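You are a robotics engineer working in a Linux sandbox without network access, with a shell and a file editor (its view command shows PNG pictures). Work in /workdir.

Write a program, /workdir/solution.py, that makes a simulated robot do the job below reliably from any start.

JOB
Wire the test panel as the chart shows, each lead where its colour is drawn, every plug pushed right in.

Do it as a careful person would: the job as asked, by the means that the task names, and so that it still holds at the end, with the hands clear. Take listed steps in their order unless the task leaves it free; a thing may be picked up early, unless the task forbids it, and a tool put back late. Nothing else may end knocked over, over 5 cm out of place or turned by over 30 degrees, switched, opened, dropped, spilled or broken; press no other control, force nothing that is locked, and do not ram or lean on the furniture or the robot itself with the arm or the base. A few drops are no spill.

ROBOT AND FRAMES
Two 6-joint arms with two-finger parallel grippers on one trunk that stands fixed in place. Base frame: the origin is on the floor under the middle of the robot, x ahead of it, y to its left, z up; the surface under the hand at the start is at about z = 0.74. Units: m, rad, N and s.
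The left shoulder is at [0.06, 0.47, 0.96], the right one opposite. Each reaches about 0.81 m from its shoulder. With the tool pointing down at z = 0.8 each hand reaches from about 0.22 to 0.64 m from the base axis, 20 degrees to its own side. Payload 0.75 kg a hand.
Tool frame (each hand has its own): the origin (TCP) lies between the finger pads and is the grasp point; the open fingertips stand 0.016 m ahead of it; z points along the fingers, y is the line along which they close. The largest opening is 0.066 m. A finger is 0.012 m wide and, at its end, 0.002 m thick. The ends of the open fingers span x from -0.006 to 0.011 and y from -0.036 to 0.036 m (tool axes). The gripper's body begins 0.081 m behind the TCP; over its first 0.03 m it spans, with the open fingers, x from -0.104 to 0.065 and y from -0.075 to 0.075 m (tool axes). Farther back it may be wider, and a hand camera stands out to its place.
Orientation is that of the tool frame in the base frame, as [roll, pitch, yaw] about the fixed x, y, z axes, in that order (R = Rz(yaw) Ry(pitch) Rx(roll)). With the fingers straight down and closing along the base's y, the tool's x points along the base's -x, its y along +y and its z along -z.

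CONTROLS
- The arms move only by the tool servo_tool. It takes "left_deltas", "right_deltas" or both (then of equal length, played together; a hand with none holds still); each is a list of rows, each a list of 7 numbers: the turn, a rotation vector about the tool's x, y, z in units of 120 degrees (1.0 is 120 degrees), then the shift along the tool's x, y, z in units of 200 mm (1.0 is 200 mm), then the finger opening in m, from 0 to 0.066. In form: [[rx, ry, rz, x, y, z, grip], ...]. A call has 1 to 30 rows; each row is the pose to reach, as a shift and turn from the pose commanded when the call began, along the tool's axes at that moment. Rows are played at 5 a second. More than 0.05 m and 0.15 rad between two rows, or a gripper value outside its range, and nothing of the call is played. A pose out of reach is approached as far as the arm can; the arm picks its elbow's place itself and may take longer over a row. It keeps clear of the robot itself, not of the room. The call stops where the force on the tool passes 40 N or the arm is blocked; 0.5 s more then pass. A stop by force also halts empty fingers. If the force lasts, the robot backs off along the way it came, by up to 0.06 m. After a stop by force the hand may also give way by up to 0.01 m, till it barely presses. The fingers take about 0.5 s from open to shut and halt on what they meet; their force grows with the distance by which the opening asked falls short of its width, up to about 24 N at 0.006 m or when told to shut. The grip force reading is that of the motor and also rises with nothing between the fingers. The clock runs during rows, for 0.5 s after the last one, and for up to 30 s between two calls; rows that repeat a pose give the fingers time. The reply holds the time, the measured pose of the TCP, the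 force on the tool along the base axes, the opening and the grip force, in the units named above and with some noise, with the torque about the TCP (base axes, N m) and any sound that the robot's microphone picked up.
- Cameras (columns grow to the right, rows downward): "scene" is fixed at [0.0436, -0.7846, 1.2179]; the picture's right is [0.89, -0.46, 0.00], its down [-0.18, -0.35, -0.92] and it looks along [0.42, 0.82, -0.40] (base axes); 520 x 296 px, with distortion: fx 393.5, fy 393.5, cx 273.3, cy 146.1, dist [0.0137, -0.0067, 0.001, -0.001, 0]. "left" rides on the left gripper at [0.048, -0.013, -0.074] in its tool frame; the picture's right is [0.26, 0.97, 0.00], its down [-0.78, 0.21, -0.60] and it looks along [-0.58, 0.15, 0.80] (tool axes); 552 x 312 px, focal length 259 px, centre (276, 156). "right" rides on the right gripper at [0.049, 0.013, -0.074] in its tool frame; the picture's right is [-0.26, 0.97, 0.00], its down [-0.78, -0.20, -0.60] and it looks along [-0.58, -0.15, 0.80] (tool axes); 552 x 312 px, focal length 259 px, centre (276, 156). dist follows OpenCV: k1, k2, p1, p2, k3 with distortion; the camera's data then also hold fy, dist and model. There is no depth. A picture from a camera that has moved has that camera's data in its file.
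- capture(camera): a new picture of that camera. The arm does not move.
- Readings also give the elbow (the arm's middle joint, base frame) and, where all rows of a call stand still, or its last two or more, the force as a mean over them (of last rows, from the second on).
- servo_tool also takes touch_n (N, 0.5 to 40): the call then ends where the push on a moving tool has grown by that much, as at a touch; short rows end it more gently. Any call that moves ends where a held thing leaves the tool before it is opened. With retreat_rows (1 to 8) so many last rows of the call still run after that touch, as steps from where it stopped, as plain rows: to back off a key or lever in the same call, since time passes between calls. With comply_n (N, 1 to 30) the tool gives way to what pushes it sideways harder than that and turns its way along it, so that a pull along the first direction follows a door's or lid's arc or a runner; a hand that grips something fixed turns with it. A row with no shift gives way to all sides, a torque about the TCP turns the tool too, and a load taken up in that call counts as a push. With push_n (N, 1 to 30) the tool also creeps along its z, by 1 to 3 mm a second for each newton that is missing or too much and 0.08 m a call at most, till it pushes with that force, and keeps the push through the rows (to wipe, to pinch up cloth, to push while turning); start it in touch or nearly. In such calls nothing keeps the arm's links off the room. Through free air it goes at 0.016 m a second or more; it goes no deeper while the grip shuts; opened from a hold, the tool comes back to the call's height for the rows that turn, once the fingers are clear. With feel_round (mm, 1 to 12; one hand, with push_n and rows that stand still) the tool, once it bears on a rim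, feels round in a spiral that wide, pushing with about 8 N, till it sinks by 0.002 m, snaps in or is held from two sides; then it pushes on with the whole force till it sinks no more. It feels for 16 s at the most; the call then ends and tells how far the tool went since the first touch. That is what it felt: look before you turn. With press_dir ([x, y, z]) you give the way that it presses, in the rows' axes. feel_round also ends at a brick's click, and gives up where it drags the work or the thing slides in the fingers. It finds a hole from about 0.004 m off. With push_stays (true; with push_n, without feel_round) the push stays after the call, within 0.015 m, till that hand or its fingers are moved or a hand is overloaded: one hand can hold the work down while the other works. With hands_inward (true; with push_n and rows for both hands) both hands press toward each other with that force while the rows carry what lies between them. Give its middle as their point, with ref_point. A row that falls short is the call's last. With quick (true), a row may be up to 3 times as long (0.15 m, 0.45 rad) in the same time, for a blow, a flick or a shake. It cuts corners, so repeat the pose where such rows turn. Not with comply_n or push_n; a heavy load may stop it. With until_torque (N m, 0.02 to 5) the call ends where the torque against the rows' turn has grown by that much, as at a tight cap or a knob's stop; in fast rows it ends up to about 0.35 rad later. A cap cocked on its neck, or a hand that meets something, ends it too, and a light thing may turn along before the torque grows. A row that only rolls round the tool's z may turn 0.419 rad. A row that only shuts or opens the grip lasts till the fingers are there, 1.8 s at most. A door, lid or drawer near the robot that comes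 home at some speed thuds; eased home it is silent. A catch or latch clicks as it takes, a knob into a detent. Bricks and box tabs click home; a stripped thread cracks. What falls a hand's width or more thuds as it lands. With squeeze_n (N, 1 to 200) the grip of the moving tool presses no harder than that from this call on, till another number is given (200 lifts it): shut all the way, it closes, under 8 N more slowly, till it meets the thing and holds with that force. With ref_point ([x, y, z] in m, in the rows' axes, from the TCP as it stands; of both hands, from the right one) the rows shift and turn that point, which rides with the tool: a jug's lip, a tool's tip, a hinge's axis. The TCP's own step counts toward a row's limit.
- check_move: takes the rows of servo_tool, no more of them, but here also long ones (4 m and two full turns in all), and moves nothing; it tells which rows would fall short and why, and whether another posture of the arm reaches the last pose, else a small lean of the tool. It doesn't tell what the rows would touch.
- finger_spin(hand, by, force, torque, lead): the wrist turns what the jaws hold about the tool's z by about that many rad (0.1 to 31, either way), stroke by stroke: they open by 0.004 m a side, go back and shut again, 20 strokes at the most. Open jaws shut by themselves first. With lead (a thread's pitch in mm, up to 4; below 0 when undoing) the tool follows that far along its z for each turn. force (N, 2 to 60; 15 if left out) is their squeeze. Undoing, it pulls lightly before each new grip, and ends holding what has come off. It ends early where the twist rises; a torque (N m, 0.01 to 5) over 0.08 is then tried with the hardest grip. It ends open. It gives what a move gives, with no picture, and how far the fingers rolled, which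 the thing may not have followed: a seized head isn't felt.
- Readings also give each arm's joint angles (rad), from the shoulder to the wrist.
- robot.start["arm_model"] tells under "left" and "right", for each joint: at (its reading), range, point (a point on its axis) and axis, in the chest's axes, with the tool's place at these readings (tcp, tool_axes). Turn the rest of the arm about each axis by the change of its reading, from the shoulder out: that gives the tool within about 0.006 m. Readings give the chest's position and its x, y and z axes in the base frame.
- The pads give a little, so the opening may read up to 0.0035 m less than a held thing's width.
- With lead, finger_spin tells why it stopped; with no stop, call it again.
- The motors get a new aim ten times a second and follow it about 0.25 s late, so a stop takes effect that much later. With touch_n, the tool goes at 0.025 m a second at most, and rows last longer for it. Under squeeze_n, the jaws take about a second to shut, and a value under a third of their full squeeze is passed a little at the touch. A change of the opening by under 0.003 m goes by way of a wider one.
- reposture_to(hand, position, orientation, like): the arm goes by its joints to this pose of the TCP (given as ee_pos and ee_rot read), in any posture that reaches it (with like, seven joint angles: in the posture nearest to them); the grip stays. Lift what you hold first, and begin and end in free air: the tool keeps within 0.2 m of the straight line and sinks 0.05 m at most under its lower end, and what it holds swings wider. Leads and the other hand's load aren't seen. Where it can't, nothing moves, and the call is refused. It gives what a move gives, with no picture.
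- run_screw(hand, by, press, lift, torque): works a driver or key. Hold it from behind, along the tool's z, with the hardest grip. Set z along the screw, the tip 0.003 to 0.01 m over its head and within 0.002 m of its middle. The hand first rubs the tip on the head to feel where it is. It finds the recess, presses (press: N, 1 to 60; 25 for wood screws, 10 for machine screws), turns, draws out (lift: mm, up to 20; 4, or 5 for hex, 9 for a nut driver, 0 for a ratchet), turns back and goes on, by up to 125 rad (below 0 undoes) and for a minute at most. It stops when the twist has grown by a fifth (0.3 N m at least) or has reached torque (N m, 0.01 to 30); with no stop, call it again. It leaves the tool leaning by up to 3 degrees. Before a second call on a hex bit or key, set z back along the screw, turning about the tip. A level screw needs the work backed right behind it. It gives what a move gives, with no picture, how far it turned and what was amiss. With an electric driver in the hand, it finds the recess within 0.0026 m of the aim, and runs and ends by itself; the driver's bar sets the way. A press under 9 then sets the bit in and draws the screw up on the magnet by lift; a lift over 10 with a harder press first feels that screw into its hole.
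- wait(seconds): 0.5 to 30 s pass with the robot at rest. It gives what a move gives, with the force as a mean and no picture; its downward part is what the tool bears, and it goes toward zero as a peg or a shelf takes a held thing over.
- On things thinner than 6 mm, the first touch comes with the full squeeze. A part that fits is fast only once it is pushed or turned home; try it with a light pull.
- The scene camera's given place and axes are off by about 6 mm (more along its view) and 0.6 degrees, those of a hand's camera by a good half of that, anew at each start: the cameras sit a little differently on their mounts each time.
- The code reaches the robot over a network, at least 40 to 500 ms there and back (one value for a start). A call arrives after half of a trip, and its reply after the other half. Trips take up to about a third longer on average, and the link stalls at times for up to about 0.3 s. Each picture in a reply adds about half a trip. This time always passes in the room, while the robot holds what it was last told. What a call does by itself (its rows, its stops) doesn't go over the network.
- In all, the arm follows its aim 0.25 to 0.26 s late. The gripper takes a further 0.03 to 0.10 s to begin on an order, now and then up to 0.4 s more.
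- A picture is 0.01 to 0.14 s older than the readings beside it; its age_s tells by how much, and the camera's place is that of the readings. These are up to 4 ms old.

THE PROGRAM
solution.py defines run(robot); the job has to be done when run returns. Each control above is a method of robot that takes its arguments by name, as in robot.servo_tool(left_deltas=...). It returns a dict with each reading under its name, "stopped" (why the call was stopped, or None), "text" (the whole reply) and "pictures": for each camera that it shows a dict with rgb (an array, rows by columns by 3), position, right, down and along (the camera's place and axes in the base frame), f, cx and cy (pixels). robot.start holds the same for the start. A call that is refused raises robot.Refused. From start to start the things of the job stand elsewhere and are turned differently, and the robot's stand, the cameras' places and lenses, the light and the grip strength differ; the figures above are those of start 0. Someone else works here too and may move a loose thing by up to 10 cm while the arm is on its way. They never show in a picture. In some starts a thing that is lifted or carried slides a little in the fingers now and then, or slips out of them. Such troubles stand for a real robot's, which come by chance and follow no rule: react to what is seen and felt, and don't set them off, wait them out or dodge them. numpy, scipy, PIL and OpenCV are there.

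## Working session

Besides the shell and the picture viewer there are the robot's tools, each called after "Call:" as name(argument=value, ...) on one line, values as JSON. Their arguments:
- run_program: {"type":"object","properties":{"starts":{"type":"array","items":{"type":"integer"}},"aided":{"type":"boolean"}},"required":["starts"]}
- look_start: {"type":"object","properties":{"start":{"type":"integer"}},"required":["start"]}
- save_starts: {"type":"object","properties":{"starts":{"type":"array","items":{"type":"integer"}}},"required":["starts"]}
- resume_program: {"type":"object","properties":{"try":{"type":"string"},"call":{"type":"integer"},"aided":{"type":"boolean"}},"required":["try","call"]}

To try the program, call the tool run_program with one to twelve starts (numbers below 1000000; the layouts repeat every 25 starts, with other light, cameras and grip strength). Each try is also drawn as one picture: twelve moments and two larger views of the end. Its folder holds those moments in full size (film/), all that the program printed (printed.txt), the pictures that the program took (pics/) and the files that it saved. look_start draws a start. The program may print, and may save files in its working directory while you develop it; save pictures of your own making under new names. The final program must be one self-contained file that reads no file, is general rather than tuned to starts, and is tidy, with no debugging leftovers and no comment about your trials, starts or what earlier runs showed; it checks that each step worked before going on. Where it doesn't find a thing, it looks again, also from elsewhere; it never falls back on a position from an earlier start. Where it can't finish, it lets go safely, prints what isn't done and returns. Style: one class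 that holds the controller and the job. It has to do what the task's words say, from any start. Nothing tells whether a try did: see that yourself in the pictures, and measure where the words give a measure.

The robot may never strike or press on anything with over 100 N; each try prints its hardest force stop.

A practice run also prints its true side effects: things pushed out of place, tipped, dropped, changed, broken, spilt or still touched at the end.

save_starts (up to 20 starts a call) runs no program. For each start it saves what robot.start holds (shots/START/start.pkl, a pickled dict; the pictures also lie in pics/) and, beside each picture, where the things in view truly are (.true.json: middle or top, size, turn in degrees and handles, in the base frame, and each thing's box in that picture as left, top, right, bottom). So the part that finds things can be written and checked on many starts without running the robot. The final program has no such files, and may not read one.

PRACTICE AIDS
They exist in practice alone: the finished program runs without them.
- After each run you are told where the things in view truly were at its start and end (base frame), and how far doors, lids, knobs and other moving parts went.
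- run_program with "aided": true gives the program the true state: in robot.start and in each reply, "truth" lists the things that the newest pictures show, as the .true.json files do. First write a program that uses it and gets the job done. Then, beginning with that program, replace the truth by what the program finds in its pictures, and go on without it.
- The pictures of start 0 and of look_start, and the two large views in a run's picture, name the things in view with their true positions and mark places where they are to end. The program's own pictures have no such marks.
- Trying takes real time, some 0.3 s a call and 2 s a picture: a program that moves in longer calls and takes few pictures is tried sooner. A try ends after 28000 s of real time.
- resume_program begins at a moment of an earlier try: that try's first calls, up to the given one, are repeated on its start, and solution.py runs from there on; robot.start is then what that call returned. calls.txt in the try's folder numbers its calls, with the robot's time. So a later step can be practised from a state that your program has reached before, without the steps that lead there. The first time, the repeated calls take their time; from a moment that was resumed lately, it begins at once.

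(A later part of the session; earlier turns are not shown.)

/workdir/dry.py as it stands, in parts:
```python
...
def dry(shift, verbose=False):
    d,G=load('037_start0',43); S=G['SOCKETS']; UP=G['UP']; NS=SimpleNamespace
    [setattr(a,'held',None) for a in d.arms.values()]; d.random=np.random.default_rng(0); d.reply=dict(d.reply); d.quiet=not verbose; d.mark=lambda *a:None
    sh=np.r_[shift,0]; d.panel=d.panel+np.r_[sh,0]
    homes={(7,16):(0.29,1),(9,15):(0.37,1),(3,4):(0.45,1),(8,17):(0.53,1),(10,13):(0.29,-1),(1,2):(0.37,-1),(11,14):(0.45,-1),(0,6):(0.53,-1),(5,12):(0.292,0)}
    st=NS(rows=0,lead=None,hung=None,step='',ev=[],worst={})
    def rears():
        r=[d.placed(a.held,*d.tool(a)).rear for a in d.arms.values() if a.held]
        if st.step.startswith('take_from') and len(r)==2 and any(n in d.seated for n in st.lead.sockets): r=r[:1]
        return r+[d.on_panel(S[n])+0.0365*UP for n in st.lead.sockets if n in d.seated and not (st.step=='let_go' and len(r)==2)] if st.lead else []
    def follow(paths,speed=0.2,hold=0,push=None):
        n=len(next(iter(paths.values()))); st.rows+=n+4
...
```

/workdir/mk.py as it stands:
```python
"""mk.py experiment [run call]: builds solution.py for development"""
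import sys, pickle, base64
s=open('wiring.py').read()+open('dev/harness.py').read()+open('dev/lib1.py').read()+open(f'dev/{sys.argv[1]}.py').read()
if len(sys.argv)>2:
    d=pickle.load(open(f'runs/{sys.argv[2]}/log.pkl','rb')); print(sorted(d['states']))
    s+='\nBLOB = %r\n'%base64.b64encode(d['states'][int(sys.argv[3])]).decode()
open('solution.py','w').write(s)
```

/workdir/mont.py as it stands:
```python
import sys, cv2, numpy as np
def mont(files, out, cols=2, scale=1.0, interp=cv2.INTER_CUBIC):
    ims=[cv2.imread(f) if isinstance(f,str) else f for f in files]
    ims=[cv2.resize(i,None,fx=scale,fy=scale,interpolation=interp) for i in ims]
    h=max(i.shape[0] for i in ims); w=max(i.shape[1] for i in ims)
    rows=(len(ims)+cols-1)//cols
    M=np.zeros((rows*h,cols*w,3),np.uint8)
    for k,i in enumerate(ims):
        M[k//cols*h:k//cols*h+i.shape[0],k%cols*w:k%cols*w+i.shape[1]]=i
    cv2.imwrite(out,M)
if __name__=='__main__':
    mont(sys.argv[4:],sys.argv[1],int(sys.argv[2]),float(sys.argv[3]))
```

```bash
cd /workdir && cat dev/harness.py && cat dev/lib1.py | head -80 && cat off.py && cat lg.py && cat ed.py && sed -i 's/sh=np.r_\[shift,0\]; d.panel=d.panel+np.r_\[sh,0\]/sh=np.r_[shift,0]; d.panel=d.panel+np.r_[sh,0]; d.chart=d.panel/' dry.py && (timeout 400 python dry.py 7)
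```

```text
# ---- development harness
import pickle, time, base64, zlib, traceback, copy
np.set_printoptions(precision=4, suppress=True, linewidth=220)
def _fmt(w):
    if isinstance(w, (float, np.floating)): return '%.4g' % w
    if isinstance(w, np.ndarray) and w.dtype.kind == 'f': return '[' + ' '.join('%.4g' % round(v, 4 if np.abs(w).max() < 1.5 else 1) for v in w.ravel()) + ']'
    return str(w)
class Abort(Exception): pass
class Dev(Wiring):
    def __init__(s, robot):
        s.log = []; s.meta = {}; s.ncall = 0; s.t0 = time.time(); s.states = {}
        if 'left' in robot.start['pictures'] and 'right' in robot.start['pictures'] and 'arm_model' in robot.start: super().__init__(robot)
        else: s.robot, s.reply = robot, robot.start
    quiet = False
    def note(s, *w, **k):
        if s.quiet or (w and isinstance(w[0], str) and w[0] in globals().get('MUTE', ())): return
        line = ' '.join(['%4d %5.0f %5.0f' % (s.ncall, s.reply['t'], time.time()-s.t0)] + [_fmt(x) for x in w])
        if getattr(s.robot, 'offline', False) is True: print(line)
        else:
            with open('notes.txt', 'a') as f: print(line, file=f)
        if w and isinstance(w[0], str) and w[0] == 'TROUBLE':
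            s.troubles = getattr(s, 'troubles', 0) + 1
            if globals().get('MAXT'):
                s.snap('scene', 'left', 'right')
                if s.troubles >= MAXT: raise Abort()
    def call(s, name, **a):
        s.ncall += 1
        try:
            r = super().call(name, **a)
        except s.robot.Refused as e:
            s.log.append((name, a, e.args)); s.note('REFUSED', name, e); raise
        c = dict(r); c['pictures'] = {k: {**p, 'rgb': cv2.imencode('.png', np.ascontiguousarray(p['rgb'][..., ::-1]))[1].tobytes()} for k, p in r.get('pictures', {}).items()}
        s.log.append((name, a, c))
        x = [l for l in r['text'].split('\n')[1:] if not any(k in l for k in ('_ee_', '_ft_', '_torque', '_width', 'gripper_force', 'joint angles', 'elbow', 'chest', 'joints allow', 'mean force', 'stops so far', 'truth'))]
        if x: s.note('REPLY', ' | '.join(x)[:260])
        return r
    def look(s, arm, *a, **k):
        v = super().look(arm, *a, **k)
        s.meta[s.ncall] = {k: copy.deepcopy(x) for k, x in vars(v).items() if k not in ('rgb', 'grey', 'smooth', 'fingers', 'misfit')}; v.number = s.ncall
        return v
    def state(s):
        return {k: v for k, v in vars(s).items() if k not in ('robot', 'log', 'meta', 'states', 't0') and not callable(v)}
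    def mark(s, name=None):
        s.states[s.ncall] = zlib.compress(pickle.dumps({**s.state(), 'reply': {**s.reply, 'pictures': {}}})); s.note('MARK', name)
    def load(s, blob):
        vars(s).update(pickle.loads(zlib.decompress(base64.b64decode(blob))))
        s.troubles = 0
        if getattr(s, 'chart', None) is None: s.chart = s.panel
        if not hasattr(s, 'random'): s.random = np.random.default_rng(0)
        for a in s.arms.values():
            if not hasattr(a, 'lead'): a.lead = LEAD.copy(); a.lead_spread = np.diag(LEAD_SPREAD**2)
    def save(s):
        if getattr(s.robot, 'offline', False) is not True:
            pickle.dump(dict(start=s.robot.start, log=s.log, states=s.states, meta=s.meta, first=s.ncall-len(s.log), blob=globals().get('BLOB')), open('log.pkl', 'wb'))
    def where(s, arm, tag=''):
        p, R = s.tool(arm); s.note(tag, arm.name, 'tool', p, 'z', R[:, 2], 'q', arm.q.round(2), 'F', s.reply[arm.name+'_ft_force'], 'w', s.reply[arm.name+'_width'])
    def snap(s, *cams):
        for c in cams: s.call('capture', camera=c)
def run(robot):
    d = Dev(robot)
    if globals().get('BLOB'): d.load(BLOB)
    try:
        experiment(d)
    except Abort: print('aborted')
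    finally:
        d.save()

cv2.setNumThreads(1)

cv2.setNumThreads(1)
def truth_held(d, arm):
    """true centre (mm, from the nearest socket's seated centre), yaw, tilt of the plug nearest the tool"""
    r = next((e[2] for e in d.log[::-1] if e[0] == 'capture'), {})
    th = r.get('truth') or []
    th = th.get('things', th) if isinstance(th, dict) else th
    p = d.tool(arm)[0]
    pl = [t for t in th if t['name'].endswith('plug')]
    if not pl: return None
    t = min(pl, key=lambda t: np.linalg.norm(np.array(t['centre']) - p))
    return t['centre'], t.get('yaw'), t.get('tilt')
def tell(d, arm, k, tag=''):
    v = d.look(arm); local = d.hand_view(v)
    old = arm.held; d.quiet = True
    try: d.check_hold(arm, v, 6)
    except Trouble as t: d.quiet = False; d.note(t)
    d.quiet = False
    h = arm.held; arm.held = old
    p, R = d.tool(arm); s = d.on_panel(SOCKETS[k])
    d.note(tag, 'tip', (1000*(p+R@h.tip-s)).round(1), 'mid', (1000*(p+R@(h.tip+MIDDLE*h.axis)-s)).round(1), 'in hand', (1000*h.tip).round(1), round(d.angle_of(h), 1), 'F' if v.fixed else 'nofix', d.reply[arm.name+'_ft_force'], truth_held(d, arm))
    return h
def hover(d, arm, k, az, heights=(0.012, 0.004, 0.003, 0.003)):
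    for height in heights:
        d.line(arm, *d.over(arm, k, az, height), speed=0.08)
        miss = d.sight_tip(arm, k)
        if height < 0.01 and np.linalg.norm(miss[:2]) < 0.0012: break
def stereo(d, arm, k, tag=''):
    other = next(a for a in d.arms.values() if a is not arm)
    v = d.look(arm); w = d.look(other); p, R = d.tool(arm); s = d.on_panel(SOCKETS[k])
    fit = d.fit_plug([v, w], p + R@arm.held.tip, R@arm.held.axis, np.diag([0.003]*3+[0.1]*3)**2)
    fit = d.fit_plug([v, w], fit.tip, fit.axis, np.diag([0.003]*3+[0.1]*3)**2)
    h = SimpleNamespace(tip=R.T@(fit.tip-p), axis=R.T@fit.axis)
    d.note(tag, 'ST tip', (1000*(fit.tip-s)).round(1), 'lean', np.degrees(fit.axis[:2]).round(1), 'in hand', (1000*h.tip).round(1), round(d.angle_of(h), 1), fit.support.round(2), int(v.fixed), int(w.fixed), d.reply[arm.name+'_ft_force'], truth_held(d, arm))
    return h
def regrip(d, arm, k, az, angle=45):
    d.set_grip(arm, CLEAR); arm.held = d.grasped(angle)
    for _ in range(2):
        d.line(arm, *d.over(arm, k, az, -PIN-0.0007), speed=0.05); d.look(arm)
    d.set_grip(arm, 0.0); arm.held = stereo(d, arm, k, 'regrip')
def pull(d, arm):
    d.line(arm, d.tool(arm)[0] + 0.032*UP, speed=0.04)
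def est(d, arm, k, s=0.0):
    p, R = d.tool(arm); return (1000*(p+R@(arm.held.tip+s*arm.held.axis)-d.on_panel(SOCKETS[k]))).round(1)
def feel(d, arm, share, push, radius):
    J = d.jacobian(arm, arm.q, PINCH)[:3]; way = unit(J @ (SOFTNESS*-J[2])); way = unit(share*way - (1-share)*UP)
    r = d.call('servo_tool', **{arm.name+'_deltas': [[0.0]*7]*2}, push_n=push, press_dir=[float(v) for v in arm.command[1].T@way], feel_round=radius)
    if not r['stopped']:
        up = [float(v) for v in arm.command[1].T@UP*0.02/0.2]
        r = d.call('servo_tool', **{arm.name+'_deltas': [[0.0]*3+up+[0.0]]}, touch_n=0.5)
    arm.command = d.reading(arm)
def probe(d, arm, poses):
    p0, R0 = arm.command
    rows = [[float(v) for v in np.r_[turn_of(R0.T @ r) / np.radians(120), R0.T @ (p - p0) / 0.2, arm.grip]] for p, r in poses]
    d.ncall += 1
    try: r = d.robot.check_move(**{arm.name + '_deltas': rows})
    except d.robot.Refused as e: d.log.append(('check_move', {}, e.args)); return 'REFUSED %s' % e
    d.log.append(('check_move', {'poses': poses}, {**r, 'pictures': {}}))
    return r['text']
def truths(d, colour):
    r = next((e[2] for e in d.log[::-1] if e[0] == 'capture'), {})
    th = r.get('truth') or []
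    th = th.get('things', th) if isinstance(th, dict) else th
    return [(t['centre'], t.get('yaw'), t.get('tilt')) for t in th if t['name'].endswith('plug') and t['name'].startswith(colour)]
"""offline replay of a logged try with the present code"""
import pickle, sys, numpy as np, cv2, base64
class Done(Exception): pass
class Replay:
    offline=True
    class Refused(Exception): pass
    def __init__(s, run, at=None):
        s.d=pickle.load(open(f'/workdir/runs/{run}/log.pkl','rb')); s.start=s.d['start']; s.i=0 if at is None else at-s.d['first']
    def get(s,i):
        r=dict(s.d['log'][i][2]); r['pictures']={k:{**p,'rgb':cv2.imdecode(np.frombuffer(p['rgb'],np.uint8),1)[...,::-1]} for k,p in r['pictures'].items()}; return r
    def __getattr__(s,name):
        def f(**a):
            if s.i>=len(s.d['log']): raise Done('end')
            n,b,r=s.d['log'][s.i]
            if n!=name: raise Done(f'diverged at {s.i+s.d["first"]+1}: {name} vs {n}')
            s.i+=1
            if isinstance(r,tuple): raise s.Refused(*r)
            return s.get(s.i-1)
        return f
def load(run, at=None, exp=None):
    G={}; exec(compile(open('/workdir/wiring.py').read(),'wiring.py','exec'),G); exec(compile(open('/workdir/dev/harness.py').read(),'dev/harness.py','exec'),G)
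    exec(compile(open('/workdir/dev/lib1.py').read(),'dev/lib1.py','exec'),G)
    if exp: exec(compile(open(f'/workdir/dev/{exp}.py').read(),f'dev/{exp}.py','exec'),G)
    r=Replay(run,at); d=G['Dev'](r)
    if at is not None and at in r.d['states']:
        d.load(base64.b64encode(r.d['states'][at]))
        j=r.i-1
        while j>=0 and (r.d['log'][j][0]=='capture' or isinstance(r.d['log'][j][2],tuple)): j-=1
        if j>=0: d.reply=r.get(j)
    elif r.d['blob']: d.load(r.d['blob'])
    return d,G

from types import SimpleNamespace
from mont import mont
_L={}
def log(run):
    if run not in _L: _L[run]=pickle.load(open(f'/workdir/runs/{run}/log.pkl','rb'))
    return _L[run]
def pic(run,n):
    L=log(run); p=list(L['log'][n-1-L['first']][2]['pictures'].values())[0]
    return cv2.imdecode(np.frombuffer(p['rgb'],np.uint8),1)
def captures(run):
    L=log(run); return [(i+1+L['first'],e[1]['camera']) for i,e in enumerate(L['log']) if e[0]=='capture']
def view(run,n,d=None):
    v=SimpleNamespace(**log(run)['meta'][n]); v.rgb=np.ascontiguousarray(pic(run,n)[...,::-1],dtype=np.float32); v.grey=v.rgb.mean(2); v.smooth=cv2.GaussianBlur(v.rgb,(0,0),0.7); v.number=n; v.misfit=None
    if d: v.fingers=d.finger_mask(v).astype(np.float32)
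    return v
def show(run,ns,cols=3,scale=1.0,out='/workdir/v/a.png'):
    ims=[]
    for n in ns:
        im=pic(run,n).copy(); cv2.putText(im,str(n),(4,16),0,0.55,(0,255,255),2); ims.append(im)
    mont(ims,out,cols,scale)
def draw_plug(d,v,p,half=None,scale=4,gamma=1.0):
    uv,n,w=d.outline(v,p.tip,p.axis); c=d.project(v,p.tip+0.026*p.axis)
    half=half or int(0.034*v.f/np.linalg.norm(p.tip-v.position))
    M=np.array([[scale,0,(half-c[0])*scale],[0,scale,(half-c[1])*scale]]); s=2*half*scale
    im=cv2.warpAffine((255*(v.rgb[...,::-1]/255)**gamma).astype(np.uint8),M,(s,s),flags=cv2.INTER_CUBIC)
    for q,k in zip(uv,w): cv2.circle(im,tuple(np.round(M@np.r_[q,1]).astype(int).tolist()),2,(255,0,255) if k>0 else (0,255,255),-1)
    cv2.circle(im,tuple(np.round(M@np.r_[d.project(v,p.tip),1]).astype(int).tolist()),2,(0,0,255),-1)
    return im
if __name__=='__main__':
    run=sys.argv[1]
    if len(sys.argv)==2: print(captures(run))
    else:
        ns=[]
        for a in sys.argv[4:]:
            if '-' in a:
                lo,hi=map(int,a.split('-')); ns+=[n for n,c in captures(run) if lo<=n<=hi]
            else: ns.append(int(a))
        show(run,ns,int(sys.argv[2]),float(sys.argv[3]))
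"""lg.py RUN [from to] [all]: the log, shortened"""
import sys,re
run=sys.argv[1]; lo=int(sys.argv[2]) if len(sys.argv)>2 else 0; hi=int(sys.argv[3]) if len(sys.argv)>3 else 10**9
skip=sys.argv[4].split(',') if len(sys.argv)>4 else ['fix','stock','glance']
import os
f=f'/workdir/runs/{run}/notes.txt'
for l in open(f if os.path.exists(f) else f'/workdir/runs/{run}/printed.txt'):
    w=l.split()
    if len(w)>3 and w[0].isdigit():
        if not lo<=int(w[0])<=hi or w[3] in skip: continue
        l=re.sub(r'( \| )?stops so far: \d+, the hardest at \d+ N','',l)
        if l.split()[3:]==['REPLY']: continue
        l=l.replace('out of reach, approached as far as the arm can','SHORT')
        l=' '.join(w[:1]+l.split()[3:])
    print(l.rstrip()[:190])
class Ed:
    def __init__(s): s.s=open('/workdir/wiring.py').read()
    def rep(s,a,b,n=1):
        assert s.s.count(a)==n,(s.s.count(a),a); s.s=s.s.replace(a,b)
    def between(s,a,b,new):
        assert s.s.count(a)==1,(s.s.count(a),a)
        i=s.s.index(a); j=len(s.s) if b is None else s.s.index(b,i+1); s.s=s.s[:i]+new+s.s[j:]
    def method(s,name,new):
        import re
        m=re.search(r'^(    @staticmethod\n)?    def %s\('%name,s.s,re.M); assert m,name
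        n=re.search(r'(?<=\n)(    (@staticmethod|def |# ---)|\S)',s.s[m.end():])
        j=m.end()+n.start() if n else len(s.s)
        s.s=s.s[:m.start()]+(new.strip('\n')+'\n\n' if new.strip() else '')+s.s[j:]
    def save(s): compile(s.s,'w','exec'); open('/workdir/wiring.py','w').write(s.s.rstrip('\n')+'\n')
(5, 12) L48(0.4) hang[15 -3 -6] R50(0.9) L>5@-25(0.2) R>12@20(0.3) 61s ['lim 0.068 pick_up']
(3, 4) L48(0.6) hang[15 -3 -6] R40(1.8) L>3@-10(0.4) R>4@35(0.9) 72s 
(1, 2) R48(4.3) hang[16  3 -6] L45(0.9) hang[15 -3 -6] R85(1.1) L>1@-65(0.4) L29(1.0) L>2@-35(0.6) 111s ['gap 0.009 let_go', 'slack 0.040 insert']
(0, 6) R48(4.3) hang[16  3 -6] L45(1.1) hang[15 -3 -6] R85(1.1) L>0@-60(0.6) L40(0.5) L>6@-65(0.4) 120s ['gap 0.009 let_go', 'slack 0.040 insert']
(9, 15) L48(0.7) hang[15 -3 -6] R50(0.8) L>9@-15(0.4) R>15@30(0.2) 69s 
(8, 17) L55(1.3) hang[15 -3 -6] R45(0.8) L>8@-20(0.9) R>17@20(0.3) 73s 
(7, 16) L48(1.5) hang[15 -3 -6] R45(1.3) L>7@-10(1.2) R>16@15(0.7) 72s 
(10, 13) R48(1.8) hang[16  3 -6] L45(1.0) R>10@30(1.5) L>13@-5(0.5) 73s 
(11, 14) R48(1.8) hang[16  3 -6] L45(1.4) R>11@90(1.5) L>14@-10(0.8) 70s 
shift (0.05, 0.1) sim 723.6 cpu 82
```

```bash
cd /workdir && cp wiring.py dev/wiring_039.py && python mk.py job
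```

```text
(no output)
```

Call:
run_program(starts=[0,8,21,6], aided=true)

```text
start 0: the program ran to its end; ended at 1298 s after 641 calls; force stops 0; side effects: white lead a is still touched; white lead is still touched; picture: runs/039_start0/film.png
truly, at the start (base frame, m): red test lead middle [0.37, -0.336, 0.754]; red test plug middle [0.35, -0.24, 0.757], turned -97.0 degrees; red test plug middle [0.39, -0.24, 0.757], turned -86.0 degrees; orange test lead middle [0.45, 0.276, 0.754]; orange test plug middle [0.43, 0.18, 0.757], turned -96.0 degrees; orange test plug middle [0.47, 0.18, 0.757], turned -84.0 degrees; yellow test lead middle [0.292, -0.066, 0.754]; yellow test plug middle [0.272, 0.03, 0.757], turned -72.0 degrees; yellow test plug middle [0.312, 0.03, 0.757], turned -106.0 degrees; black test lead middle [0.53, -0.336, 0.754]; black test plug middle [0.51, -0.24, 0.757], turned -106.0 degrees; black test plug middle [0.55, -0.24, 0.757], turned -57.0 degrees; pink test lead middle [0.29, 0.276, 0.754]; pink test plug middle [0.27, 0.18, 0.757], turned -116.0 degrees; pink test plug middle [0.31, 0.18, 0.757], turned -57.0 degrees; blue test lead middle [0.53, 0.276, 0.754]
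truly, at the end (base frame, m): red test lead middle [0.49, 0.06, 0.829]; red test plug middle [0.496, -0.011, 0.803], turned 45.0 degrees; red test plug middle [0.496, 0.046, 0.803], turned -146.0 degrees; orange test lead middle [0.546, -0.087, 0.827]; orange test plug middle [0.496, -0.049, 0.803], turned -13.0 degrees; orange test plug middle [0.496, -0.106, 0.803], turned 55.0 degrees; yellow test lead middle [0.474, -0.115, 0.819]; yellow test plug middle [0.496, -0.144, 0.803], turned -158.0 degrees; yellow test plug middle [0.439, -0.144, 0.803], turned -35.0 degrees; black test lead middle [0.473, 0.105, 0.889]; black test plug middle [0.44, 0.084, 0.803], turned 60.0 degrees; black test plug middle [0.496, 0.084, 0.803], turned -139.0 degrees; pink test lead middle [0.448, -0.047, 0.823]; pink test plug middle [0.44, 0.046, 0.803], turned -16.0 degrees; pink test plug middle [0.384, -0.106, 0.803], turned 114.0 degrees; blue test lead middle [0.53, 0.276, 0.754]
SEATED [0, 1, 2, 3, 4, 5, 6, 7, 9, 11, 12, 15, 16] troubles 7 cpu 271
aborted

start 8: the program ran to its end; ended at 736 s after 388 calls; force stops 2, the hardest at 40 N; side effects: orange lead a is still touched; orange lead is still touched; picture: runs/039_start8/film.png
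truly, at the start (base frame, m): red test lead middle [0.42, -0.386, 0.754]; red test plug middle [0.4, -0.29, 0.757], turned -97.0 degrees; red test plug middle [0.44, -0.29, 0.757], turned -86.0 degrees; orange test lead middle [0.5, 0.226, 0.754]; orange test plug middle [0.48, 0.13, 0.757], turned -96.0 degrees; orange test plug middle [0.52, 0.13, 0.757], turned -84.0 degrees; yellow test lead middle [0.342, -0.116, 0.754]; yellow test plug middle [0.322, -0.02, 0.757], turned -72.0 degrees; yellow test plug middle [0.362, -0.02, 0.757], turned -106.0 degrees; black test lead middle [0.58, -0.386, 0.754]; black test plug middle [0.56, -0.29, 0.757], turned -106.0 degrees; black test plug middle [0.6, -0.29, 0.757], turned -57.0 degrees; pink test lead middle [0.34, 0.226, 0.754]; pink test plug middle [0.32, 0.13, 0.757], turned -116.0 degrees; pink test plug middle [0.36, 0.13, 0.757], turned -57.0 degrees; blue test lead middle [0.58, 0.226, 0.754]
truly, at the end (base frame, m): red test lead middle [0.42, -0.386, 0.754]; red test plug middle [0.4, -0.29, 0.757], turned -103.0 degrees; red test plug middle [0.44, -0.29, 0.757], turned -77.0 degrees; orange test lead middle [0.488, -0.051, 0.911]; orange test plug middle [0.437, -0.045, 0.933], turned 159.0 degrees; orange test plug middle [0.545, -0.099, 0.803], turned 72.0 degrees; yellow test lead middle [0.521, -0.167, 0.82]; yellow test plug middle [0.545, -0.194, 0.803], turned -128.0 degrees; yellow test plug middle [0.489, -0.194, 0.803], turned 24.0 degrees; black test lead middle [0.546, 0.068, 0.819]; black test plug middle [0.545, 0.034, 0.803], turned -147.0 degrees; black test plug middle [0.489, 0.034, 0.803], turned 114.0 degrees; pink test lead middle [0.34, 0.226, 0.754]; blue test lead middle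 [0.58, 0.226, 0.754]; blue test plug middle [0.56, 0.13, 0.757], turned -173.0 degrees; blue test plug middle [0.6, 0.13, 0.757], turned -8.0 degrees
SEATED [0, 3, 5, 6, 12] troubles 7 cpu 179
aborted

start 21: the program ran to its end; ended at 626 s after 277 calls; force stops 0; side effects: red lead b is still touched; picture: runs/039_start21/film.png
truly, at the start (base frame, m): red test lead middle [0.42, -0.236, 0.754]; red test plug middle [0.4, -0.14, 0.757], turned -97.0 degrees; red test plug middle [0.44, -0.14, 0.757], turned -86.0 degrees; orange test lead middle [0.5, 0.376, 0.754]; orange test plug middle [0.48, 0.28, 0.757], turned -96.0 degrees; orange test plug middle [0.52, 0.28, 0.757], turned -84.0 degrees; yellow test lead middle [0.342, 0.034, 0.754]; yellow test plug middle [0.322, 0.13, 0.757], turned -72.0 degrees; yellow test plug middle [0.362, 0.13, 0.757], turned -106.0 degrees; black test lead middle [0.58, -0.236, 0.754]; black test plug middle [0.56, -0.14, 0.757], turned -106.0 degrees; black test plug middle [0.6, -0.14, 0.757], turned -57.0 degrees; pink test lead middle [0.34, 0.376, 0.754]; pink test plug middle [0.32, 0.28, 0.757], turned -116.0 degrees; pink test plug middle [0.36, 0.28, 0.757], turned -57.0 degrees; blue test lead middle [0.58, 0.376, 0.754]
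truly, at the end (base frame, m): red test lead middle [0.423, 0.045, 1.083]; red test plug middle [0.407, 0.05, 0.94], turned -7.0 degrees; red test plug middle [0.416, -0.006, 1.184], turned 16.0 degrees; orange test lead middle [0.5, 0.376, 0.754]; orange test plug middle [0.48, 0.28, 0.757], turned -96.0 degrees; orange test plug middle [0.52, 0.28, 0.757], turned -84.0 degrees; yellow test lead middle [0.517, -0.035, 0.89]; yellow test plug middle [0.545, -0.044, 0.803], turned 154.0 degrees; yellow test plug middle [0.489, -0.044, 0.803], turned -70.0 degrees; black test lead middle [0.58, -0.236, 0.754]; black test plug middle [0.56, -0.14, 0.757], turned -106.0 degrees; black test plug middle [0.6, -0.14, 0.757], turned -57.0 degrees; pink test lead middle [0.34, 0.376, 0.754]; pink test plug middle [0.32, 0.28, 0.757], turned -116.0 degrees; pink test plug middle [0.36, 0.28, 0.757], turned -57.0 degrees; blue test lead middle [0.58, 0.376, 0.754]
SEATED [5, 12] troubles 7 cpu 138
aborted

start 6: the program ran to its end; ended at 1002 s after 566 calls; force stops 0; side effects: blue lead a is still touched; blue lead b is still touched; pink lead is still touched; blue lead is still touched; picture: runs/039_start6/film.png
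truly, at the start (base frame, m): red test lead middle [0.37, -0.285, 0.754]; red test plug middle [0.35, -0.19, 0.757], turned -97.0 degrees; red test plug middle [0.39, -0.19, 0.757], turned -86.0 degrees; orange test lead middle [0.45, 0.326, 0.754]; orange test plug middle [0.43, 0.23, 0.757], turned -96.0 degrees; orange test plug middle [0.47, 0.23, 0.757], turned -84.0 degrees; yellow test lead middle [0.292, -0.016, 0.754]; yellow test plug middle [0.272, 0.08, 0.757], turned -72.0 degrees; yellow test plug middle [0.312, 0.08, 0.757], turned -106.0 degrees; black test lead middle [0.53, -0.286, 0.754]; black test plug middle [0.51, -0.19, 0.757], turned -106.0 degrees; black test plug middle [0.55, -0.19, 0.757], turned -57.0 degrees; pink test lead middle [0.29, 0.326, 0.754]; pink test plug middle [0.27, 0.23, 0.757], turned -116.0 degrees; pink test plug middle [0.31, 0.23, 0.757], turned -57.0 degrees; blue test lead middle [0.53, 0.326, 0.754]
truly, at the end (base frame, m): red test lead middle [0.547, 0.069, 0.84]; red test plug middle [0.494, 0.041, 0.804], turned -171.0 degrees; red test plug middle [0.493, 0.098, 0.803], turned 96.0 degrees; orange test lead middle [0.525, -0.039, 0.884]; orange test plug middle [0.495, -0.054, 0.803], turned 82.0 degrees; orange test plug middle [0.494, 0.003, 0.803], turned -19.0 degrees; black test lead middle [0.463, 0.188, 0.85]; black test plug middle [0.493, 0.136, 0.804], turned 11.0 degrees; black test plug middle [0.437, 0.135, 0.803], turned -140.0 degrees; pink test lead middle [0.43, 0.015, 0.882]; pink test plug middle [0.383, -0.055, 0.803], turned 136.0 degrees; pink test plug middle [0.437, 0.097, 0.803], turned -15.0 degrees; blue test lead middle [0.446, 0.034, 0.949]; blue test plug middle [0.401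, -0.039, 0.926], turned -132.0 degrees; blue test plug middle [0.439, 0.067, 0.838], turned -18.0 degrees; green test lead middle [0.29, -0.286, 0.754]
SEATED [0, 1, 2, 3, 4, 5, 6, 7, 9, 12, 15, 16] troubles 7 cpu 243
aborted
```

```bash
cd /workdir; for s in 0 8 21 6; do echo == $s; grep -E "TROUBLE|MARK|REPLY|PANEL" runs/039_start$s/notes.txt | grep -v "heard: snap" | cut -c1-170 | awk '{$2="";$3=""; print}' | tr '\n' ';' | sed 's/MARK //g; s/  */ /g' | fold -w 4000; echo; done
```

```text
== 0
52 stock;67 (5, 12);82 (5, 12);103 (5, 12);120 (5, 12);148 (5, 12);162 (0, 6);177 (0, 6);198 (0, 6);216 (0, 6);230 (3, 4);245 (3, 4);263 (3, 4);282 (3, 4);296 (1, 2);311 (1, 2);332 (1, 2);354 (1, 2);369 (9, 15);384 (9, 15);406 (9, 15);424 (9, 15);439 (7, 16);456 (7, 16);475 (7, 16);493 (7, 16);507 (11, 14);525 TROUBLE the fingers did not get round a plug;529 (11, 14);547 TROUBLE the fingers did not get round a plug;551 (11, 14);565 TROUBLE the fingers missed a plug;570 (11, 14);587 (11, 14);606 (11, 14);610 REPLY left hand out of reach, approached as far as the arm can: row 1 (row 1: the arm would meet the robot's body; short by 0.007 m and 0.0 rad);610 TROUBLE an arm did not get to its goal;614 (11, 14);617 REPLY left hand out of reach, approached as far as the arm can: row 1 (row 1: the arm would meet the robot's body; short by 0.004 m and 0.0 rad);617 TROUBLE an arm did not get to its goal;621 (11, 14);624 REPLY left hand out of reach, approached as far as the arm can: row 2 (row 2: the arm would meet the robot's body; short by 0.009 m and 0.0 rad);624 TROUBLE an arm did not get to its goal;628 (11, 14);638 REPLY left hand out of reach, approached as far as the arm can: row 3 (row 3: the arm would meet the robot's body; short by 0.007 m and 0.017 rad);638 TROUBLE an arm did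 not get to its goal;
== 8
52 stock;65 (5, 12);80 (5, 12);99 (5, 12);115 (5, 12);133 (5, 12);147 (0, 6);162 (0, 6);183 (0, 6);202 (0, 6);214 REPLY stopped in row 1 (left hand): the force on the tool passed its limit at 40 N (the readings are from after the stop); the commanded pose is now the;217 (3, 4);232 (3, 4);251 (3, 4);272 (3, 4);292 (3, 4);297 TROUBLE a plug cannot be handed over;301 (3, 4);316 TROUBLE the fingers missed a plug;321 (3, 4);337 TROUBLE the fingers did not get round a plug;341 (3, 4);350 TROUBLE a plug cannot be handed over;354 (3, 4);367 TROUBLE a plug is not where it was seen;371 REPLY stopped in row 2 (left hand): the force on the tool passed its limit at 40 N (the readings are from after the stop); the commanded pose is now the;371 (3, 4);376 TROUBLE a plug cannot be handed over;380 (3, 4);385 TROUBLE a plug cannot be handed over;
== 21
50 stock;66 (5, 12);80 (5, 12);98 (5, 12);119 (5, 12);133 (1, 2);148 (1, 2);171 TROUBLE the fingers did not get round a plug;175 (1, 2);191 (1, 2);216 TROUBLE the left arm cannot reach [0.541 0.152 0.827];219 (1, 2);228 TROUBLE a plug cannot be handed over;232 (1, 2);239 TROUBLE a plug cannot be handed over;243 (1, 2);250 TROUBLE a plug cannot be handed over;254 (1, 2);261 TROUBLE a plug cannot be handed over;265 (1, 2);274 TROUBLE a plug is not where it was seen;
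== 6
50 stock;64 (5, 12);78 (5, 12);101 (5, 12);121 (5, 12);136 (3, 4);151 (3, 4);170 (3, 4);194 (3, 4);208 (1, 2);223 (1, 2);244 (1, 2);265 (1, 2);279 (0, 6);294 (0, 6);313 (0, 6);333 (0, 6);348 (9, 15);363 (9, 15);388 (9, 15);405 (9, 15);419 (7, 16);436 (7, 16);456 (7, 16);472 (7, 16);486 (8, 17);501 (8, 17);538 REPLY left hand out of reach, approached as far as the arm can: row 13 (row 13: the arm would meet the other arm; short by 0.002 m and 0.07 rad);538 TROUBLE an arm did not get to its goal;542 REPLY left hand out of reach, approached as far as the arm can: row 1 (row 1: the arm would meet the other arm; short by 0.032 m and 0.017 rad);542 (8, 17);543 REPLY left hand out of reach, approached as far as the arm can: row 1 (row 1: the arm would meet the other arm; short by 0.014 m and 0.0 rad);543 TROUBLE an arm did not get to its goal;546 (8, 17);547 TROUBLE the robot refused a step: row 1 steps farther than a row can; nothing moved;550 (8, 17);551 TROUBLE the robot refused a step: row 1 steps farther than a row can; nothing moved;554 (8, 17);555 TROUBLE the robot refused a step: row 1 steps farther than a row can; nothing moved;558 (8, 17);559 TROUBLE the robot refused a step: row 1 steps farther than a row can; nothing moved;562 (8, 17);563 TROUBLE the robot refused a step: row 1 steps farther than a row can; nothing moved;
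```

```bash
cd /workdir && python lg.py 039_start0 493 645 fix,stock,glance,flat,width,hover,few,stereo,push,dip,rub | cut -c1-200
```

```text
493 SEAT 16 True -0.5 18.14 18.14
493 MARK (7, 16)
493 share {11: 'right', 14: 'left'} {('left', 11): 1.9, ('left', 14): 0.3, ('right', 11): 1.3, ('right', 14): 0.6}
498 found [([0.477, -0.24, 0.758], [0.03, -1.0, -0.05], [0.85, 0.85]), ([0.436, -0.24, 0.757], [0.03, -1.0, -0.04], [0.85, 0.85])]
498 pick (11, 14) right 1.589 48 [-0.0075 0.6691 -0.7431]
500 plug [0.4754 -0.2374 0.7567] [0.0212 -0.9998 0] [0.6202] 0.7952 [-1.4 2.1 -0.1] miss [-15 3.6 39.8]
502 plug [0.4751 -0.2374 0.7567] [0.0184 -0.9998 -0] [0.579] 0.8196 [-0.2878 0.0706 0.023] miss [-7.2 1.6 10.9]
504 plug [0.4752 -0.2373 0.7568] [0.0193 -0.9998 -0] [0.5306] 0.8311 [0.1362 0.0263 0.0308] miss [-3.4 -0.5 1.1]
507 hold right [21 -0.5 31.4] 47.82 [0.5804] was [20.6 0 31.6] 47.56 [0.5804] 0.3603
507 MARK (11, 14)
514 in air [([0.322, -0.013, 0.94], [-0.26, 0.54, 0.8], [0.84, 0.65])]
514 cable [45 26 100] 0.7831 [1.9 0.6 0]
514 air grasp left 0.7288 45 0.1961 [0.6284 0.1511 -0.7631] 0.04054
516 plug [0.3274 -0.0141 0.9427] [-0.2797 0.6219 0.7314] [0.3927] 0.3402 [5.2 -0.9 2.6] miss [-0.9 -2.5 48.8]
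518 plug [0.3242 -0.0171 0.9515] [-0.3555 0.4547 0.8167] [0.3255] 0.5964 [-3.2 -2.9 8.7] miss [-3.9 -5 1.7]
520 plug [0.3482 -0.0067 0.9443] [-0.3467 0.4862 0.8021] [0.329] 0.7 [24 10.3 -7.1] miss [-16 -4.9 22.7]
522 plug [0.354 -0.0049 0.9426] [-0.3652 0.4301 0.8256] [0.3818] 0.5998 [5.9 1.8 -1.7] miss [-4.6 -3.1 3.2]
524 plug [0.3703 0.0042 0.9323] [-0.319 0.4429 0.8379] [0.3124] 0.6453 [16.3 9.1 -10.4] miss [-10.3 -0.5 19.2]
525 TROUBLE the fingers did not get round a plug
529 MARK (11, 14)
536 in air [([0.334, 0.025, 0.899], [-0.48, 0.16, 0.87], [0.73, 0.59]), ([0.385, -0.05, 0.874], [0.88, -0.37, 0.31], [0.57, 0.67])]
536 cable [-6 5 100] 0.969 [4.8 1.4 0]
536 air grasp left 0.7406 45 0 [0.947 0.0791 -0.3114] 0.04065
538 plug [0.3261 0.024 0.8981] [-0.5485 0.2033 0.811] [0.3862] 0.6737 [-8 -1.1 -1.1] miss [6.8 1.1 37.1]
540 plug [0.3206 0.0195 0.8938] [-0.4765 0.2104 0.8536] [0.3351] 0.558 [-5.5 -4.4 -4.3] miss [6.2 -0.9 9.3]
542 plug [0.3272 0.0175 0.8878] [-0.264 0.2597 0.9289] [0.3095] 0.6218 [6.7 -2.1 -6] miss [5 -0.5 7.6]
544 plug [0.3378 0.0183 0.8825] [-0.1857 0.2132 0.9592] [0.4668] 0.6773 [10.6 0.8 -5.3] miss [3 0.6 10.4]
546 plug [0.3409 0.018 0.8782] [-0.0891 0.2329 0.9684] [0.4015] 0.7043 [3.1 -0.3 -4.3] miss [3.8 -0 4.1]
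547 TROUBLE the fingers did not get round a plug
551 MARK (11, 14)
558 in air [([0.362, 0.084, 0.889], [-0.58, -0.07, 0.81], [0.71, 0.79]), ([0.409, 0.012, 0.971], [0.06, -0.05, 1.0], [0.78, 0.6])]
558 cable [-9 -44 100] 0.5007 [8.3 2.9 0]
558 air grasp left 1.031 45 -0.1961 [0.9833 -0.0919 -0.1572] 0.06233
560 plug [0.3753 0.0903 0.8889] [-0.5138 -0.1105 0.8508] [0.3222] 0.6753 [13.6 6.4 0.3] miss [-3.6 8.3 55.8]
562 plug [0.3727 0.0884 0.8851] [-0.5125 -0.0601 0.8566] [0.3196] 0.7343 [-2.6 -2 -3.7] miss [4.5 -1.6 14.5]
564 plug [0.3703 0.089 0.8853] [-0.5233 0.016 0.852] [0.3195] 0.5741 [-2.4 0.6 0.1] miss [0.3 1.8 -1.4]
565 TROUBLE the fingers missed a plug
570 MARK (11, 14)
577 in air [([0.407, 0.002, 0.933], [-0.59, -0.11, 0.8], [0.82, 0.67]), ([0.371, 0.055, 0.926], [-0.21, -0.34, 0.92], [0.88, 0.58])]
577 cable [-9 18 100] 1.866 [1.7 0 0]
577 air grasp left 0.9191 40 0 [0.8941 0.3756 -0.2439] 0.05155
579 plug [0.4056 0.0022 0.934] [-0.59 -0.1495 0.7934] [0.1639] 0.5376 [-1.159 0.096 1.204] miss [-6.9 1.8 40.2]
581 plug [0.4001 -0.0005 0.9388] [-0.6096 -0.1405 0.7801] [0.1537] 0.4823 [-5.5 -2.7 4.8] miss [-6.4 -1 8.1]
583 plug [0.4057 0.0147 0.9404] [-0.6371 0.0185 0.7706] [0.1724] 0.6031 [5.5 15.2 1.6] miss [-8.1 10.7 11.4]
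585 plug [0.4038 0.0197 0.9394] [-0.6543 0.0813 0.7519] [0.1563] 0.5191 [-1.9 4.9 -1] miss [1.2 5.4 1.6]
587 hold left [42.1 0.1 13.7] 89.84 [0.3276] was [24.5 0 32.8] 42.02 [0.2155] 51.78
587 MARK (11, 14)
587 insert 11 right 5
591 hold right [21.9 -0.5 31.8] 48.05 [0.373] was [21 -0.5 31.4] 47.82 [0.373] 2.613
594 hold right [22.1 -0.3 32.5] 49.19 [0.3501] was [21.9 -0.5 31.8] 48.05 [0.3501] 1.257
594 hold left [41.6 0.2 13.8] 89.67 [0.3813] was [42.1 0.1 13.7] 89.84 [0.3813] 1.88
599 hold right [20 -0.1 31.3] 48.94 [0.2736] was [22.3 0.1 31.6] 48.74 [0.2044] 5.926
601 REPLY heard: snap
606 SEAT 11 True 0.5 11.03 11.03
606 MARK (11, 14)
606 insert 14 left 0
609 hold left [42.2 -0.3 13.8] 89.39 [0.5086] was [42.1 0.1 13.7] 89.84 [0.5086] 1.086
610 REPLY left hand SHORT: row 1 (row 1: the arm would meet the robot's body; short by 0.007 m and 0.0 rad)
610 TROUBLE an arm did not get to its goal
614 MARK (11, 14)
614 insert 14 left -15
616 hold left [42 -0.3 14.1] 89.35 [0.4162] was [42.2 -0.3 13.8] 89.39 [0.4162] 0.6217
617 REPLY left hand SHORT: row 1 (row 1: the arm would meet the robot's body; short by 0.004 m and 0.0 rad)
617 TROUBLE an arm did not get to its goal
621 MARK (11, 14)
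621 insert 14 left -20
623 hold left [43.9 -0.5 13.6] 89.26 [0.4184] was [42 -0.3 14.1] 89.35 [0.36] 8.107
624 REPLY left hand SHORT: row 2 (row 2: the arm would meet the robot's body; short by 0.009 m and 0.0 rad)
624 TROUBLE an arm did not get to its goal
628 MARK (11, 14)
628 insert 14 left -15
630 hold left [43.4 0 17.7] 83.47 [0.4513] was [43.9 -0.5 13.6] 89.26 [0.3146] 2.149
633 hold left [43.6 0.1 17.2] 84.18 [0.4823] was [43.4 0 17.7] 83.47 [0.4823] 0.7726
633 no stereo [False, True]
638 REPLY left hand SHORT: row 3 (row 3: the arm would meet the robot's body; short by 0.007 m and 0.017 rad)
638 TROUBLE an arm did not get to its goal
```

View /workdir/runs/039_start0/film.png

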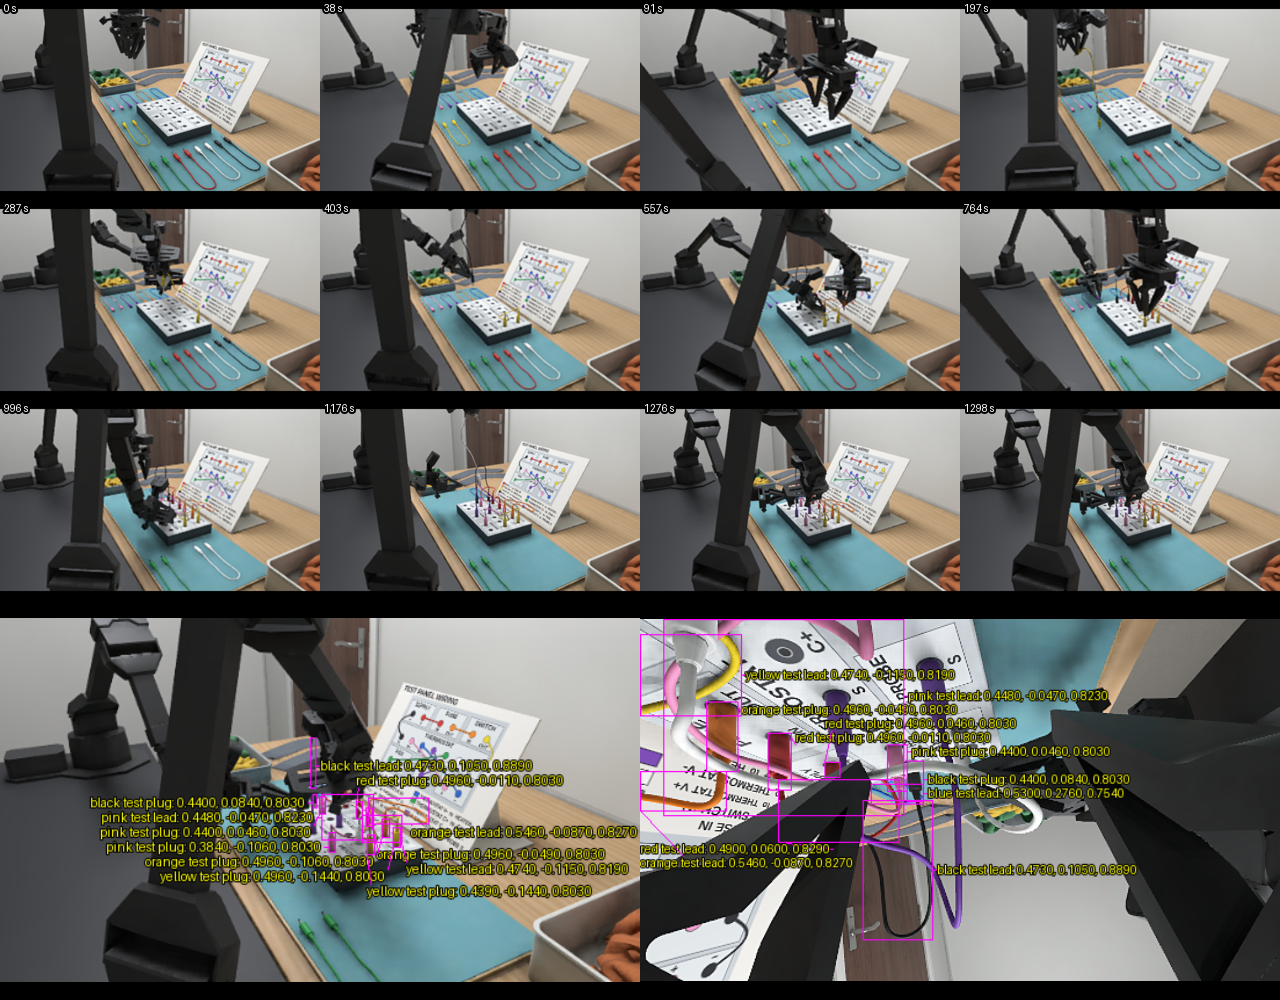

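```bash
cd /workdir && python off.py 039_start0 3 0.8 508-528 533-536 && echo ok
```

```text
ok
```

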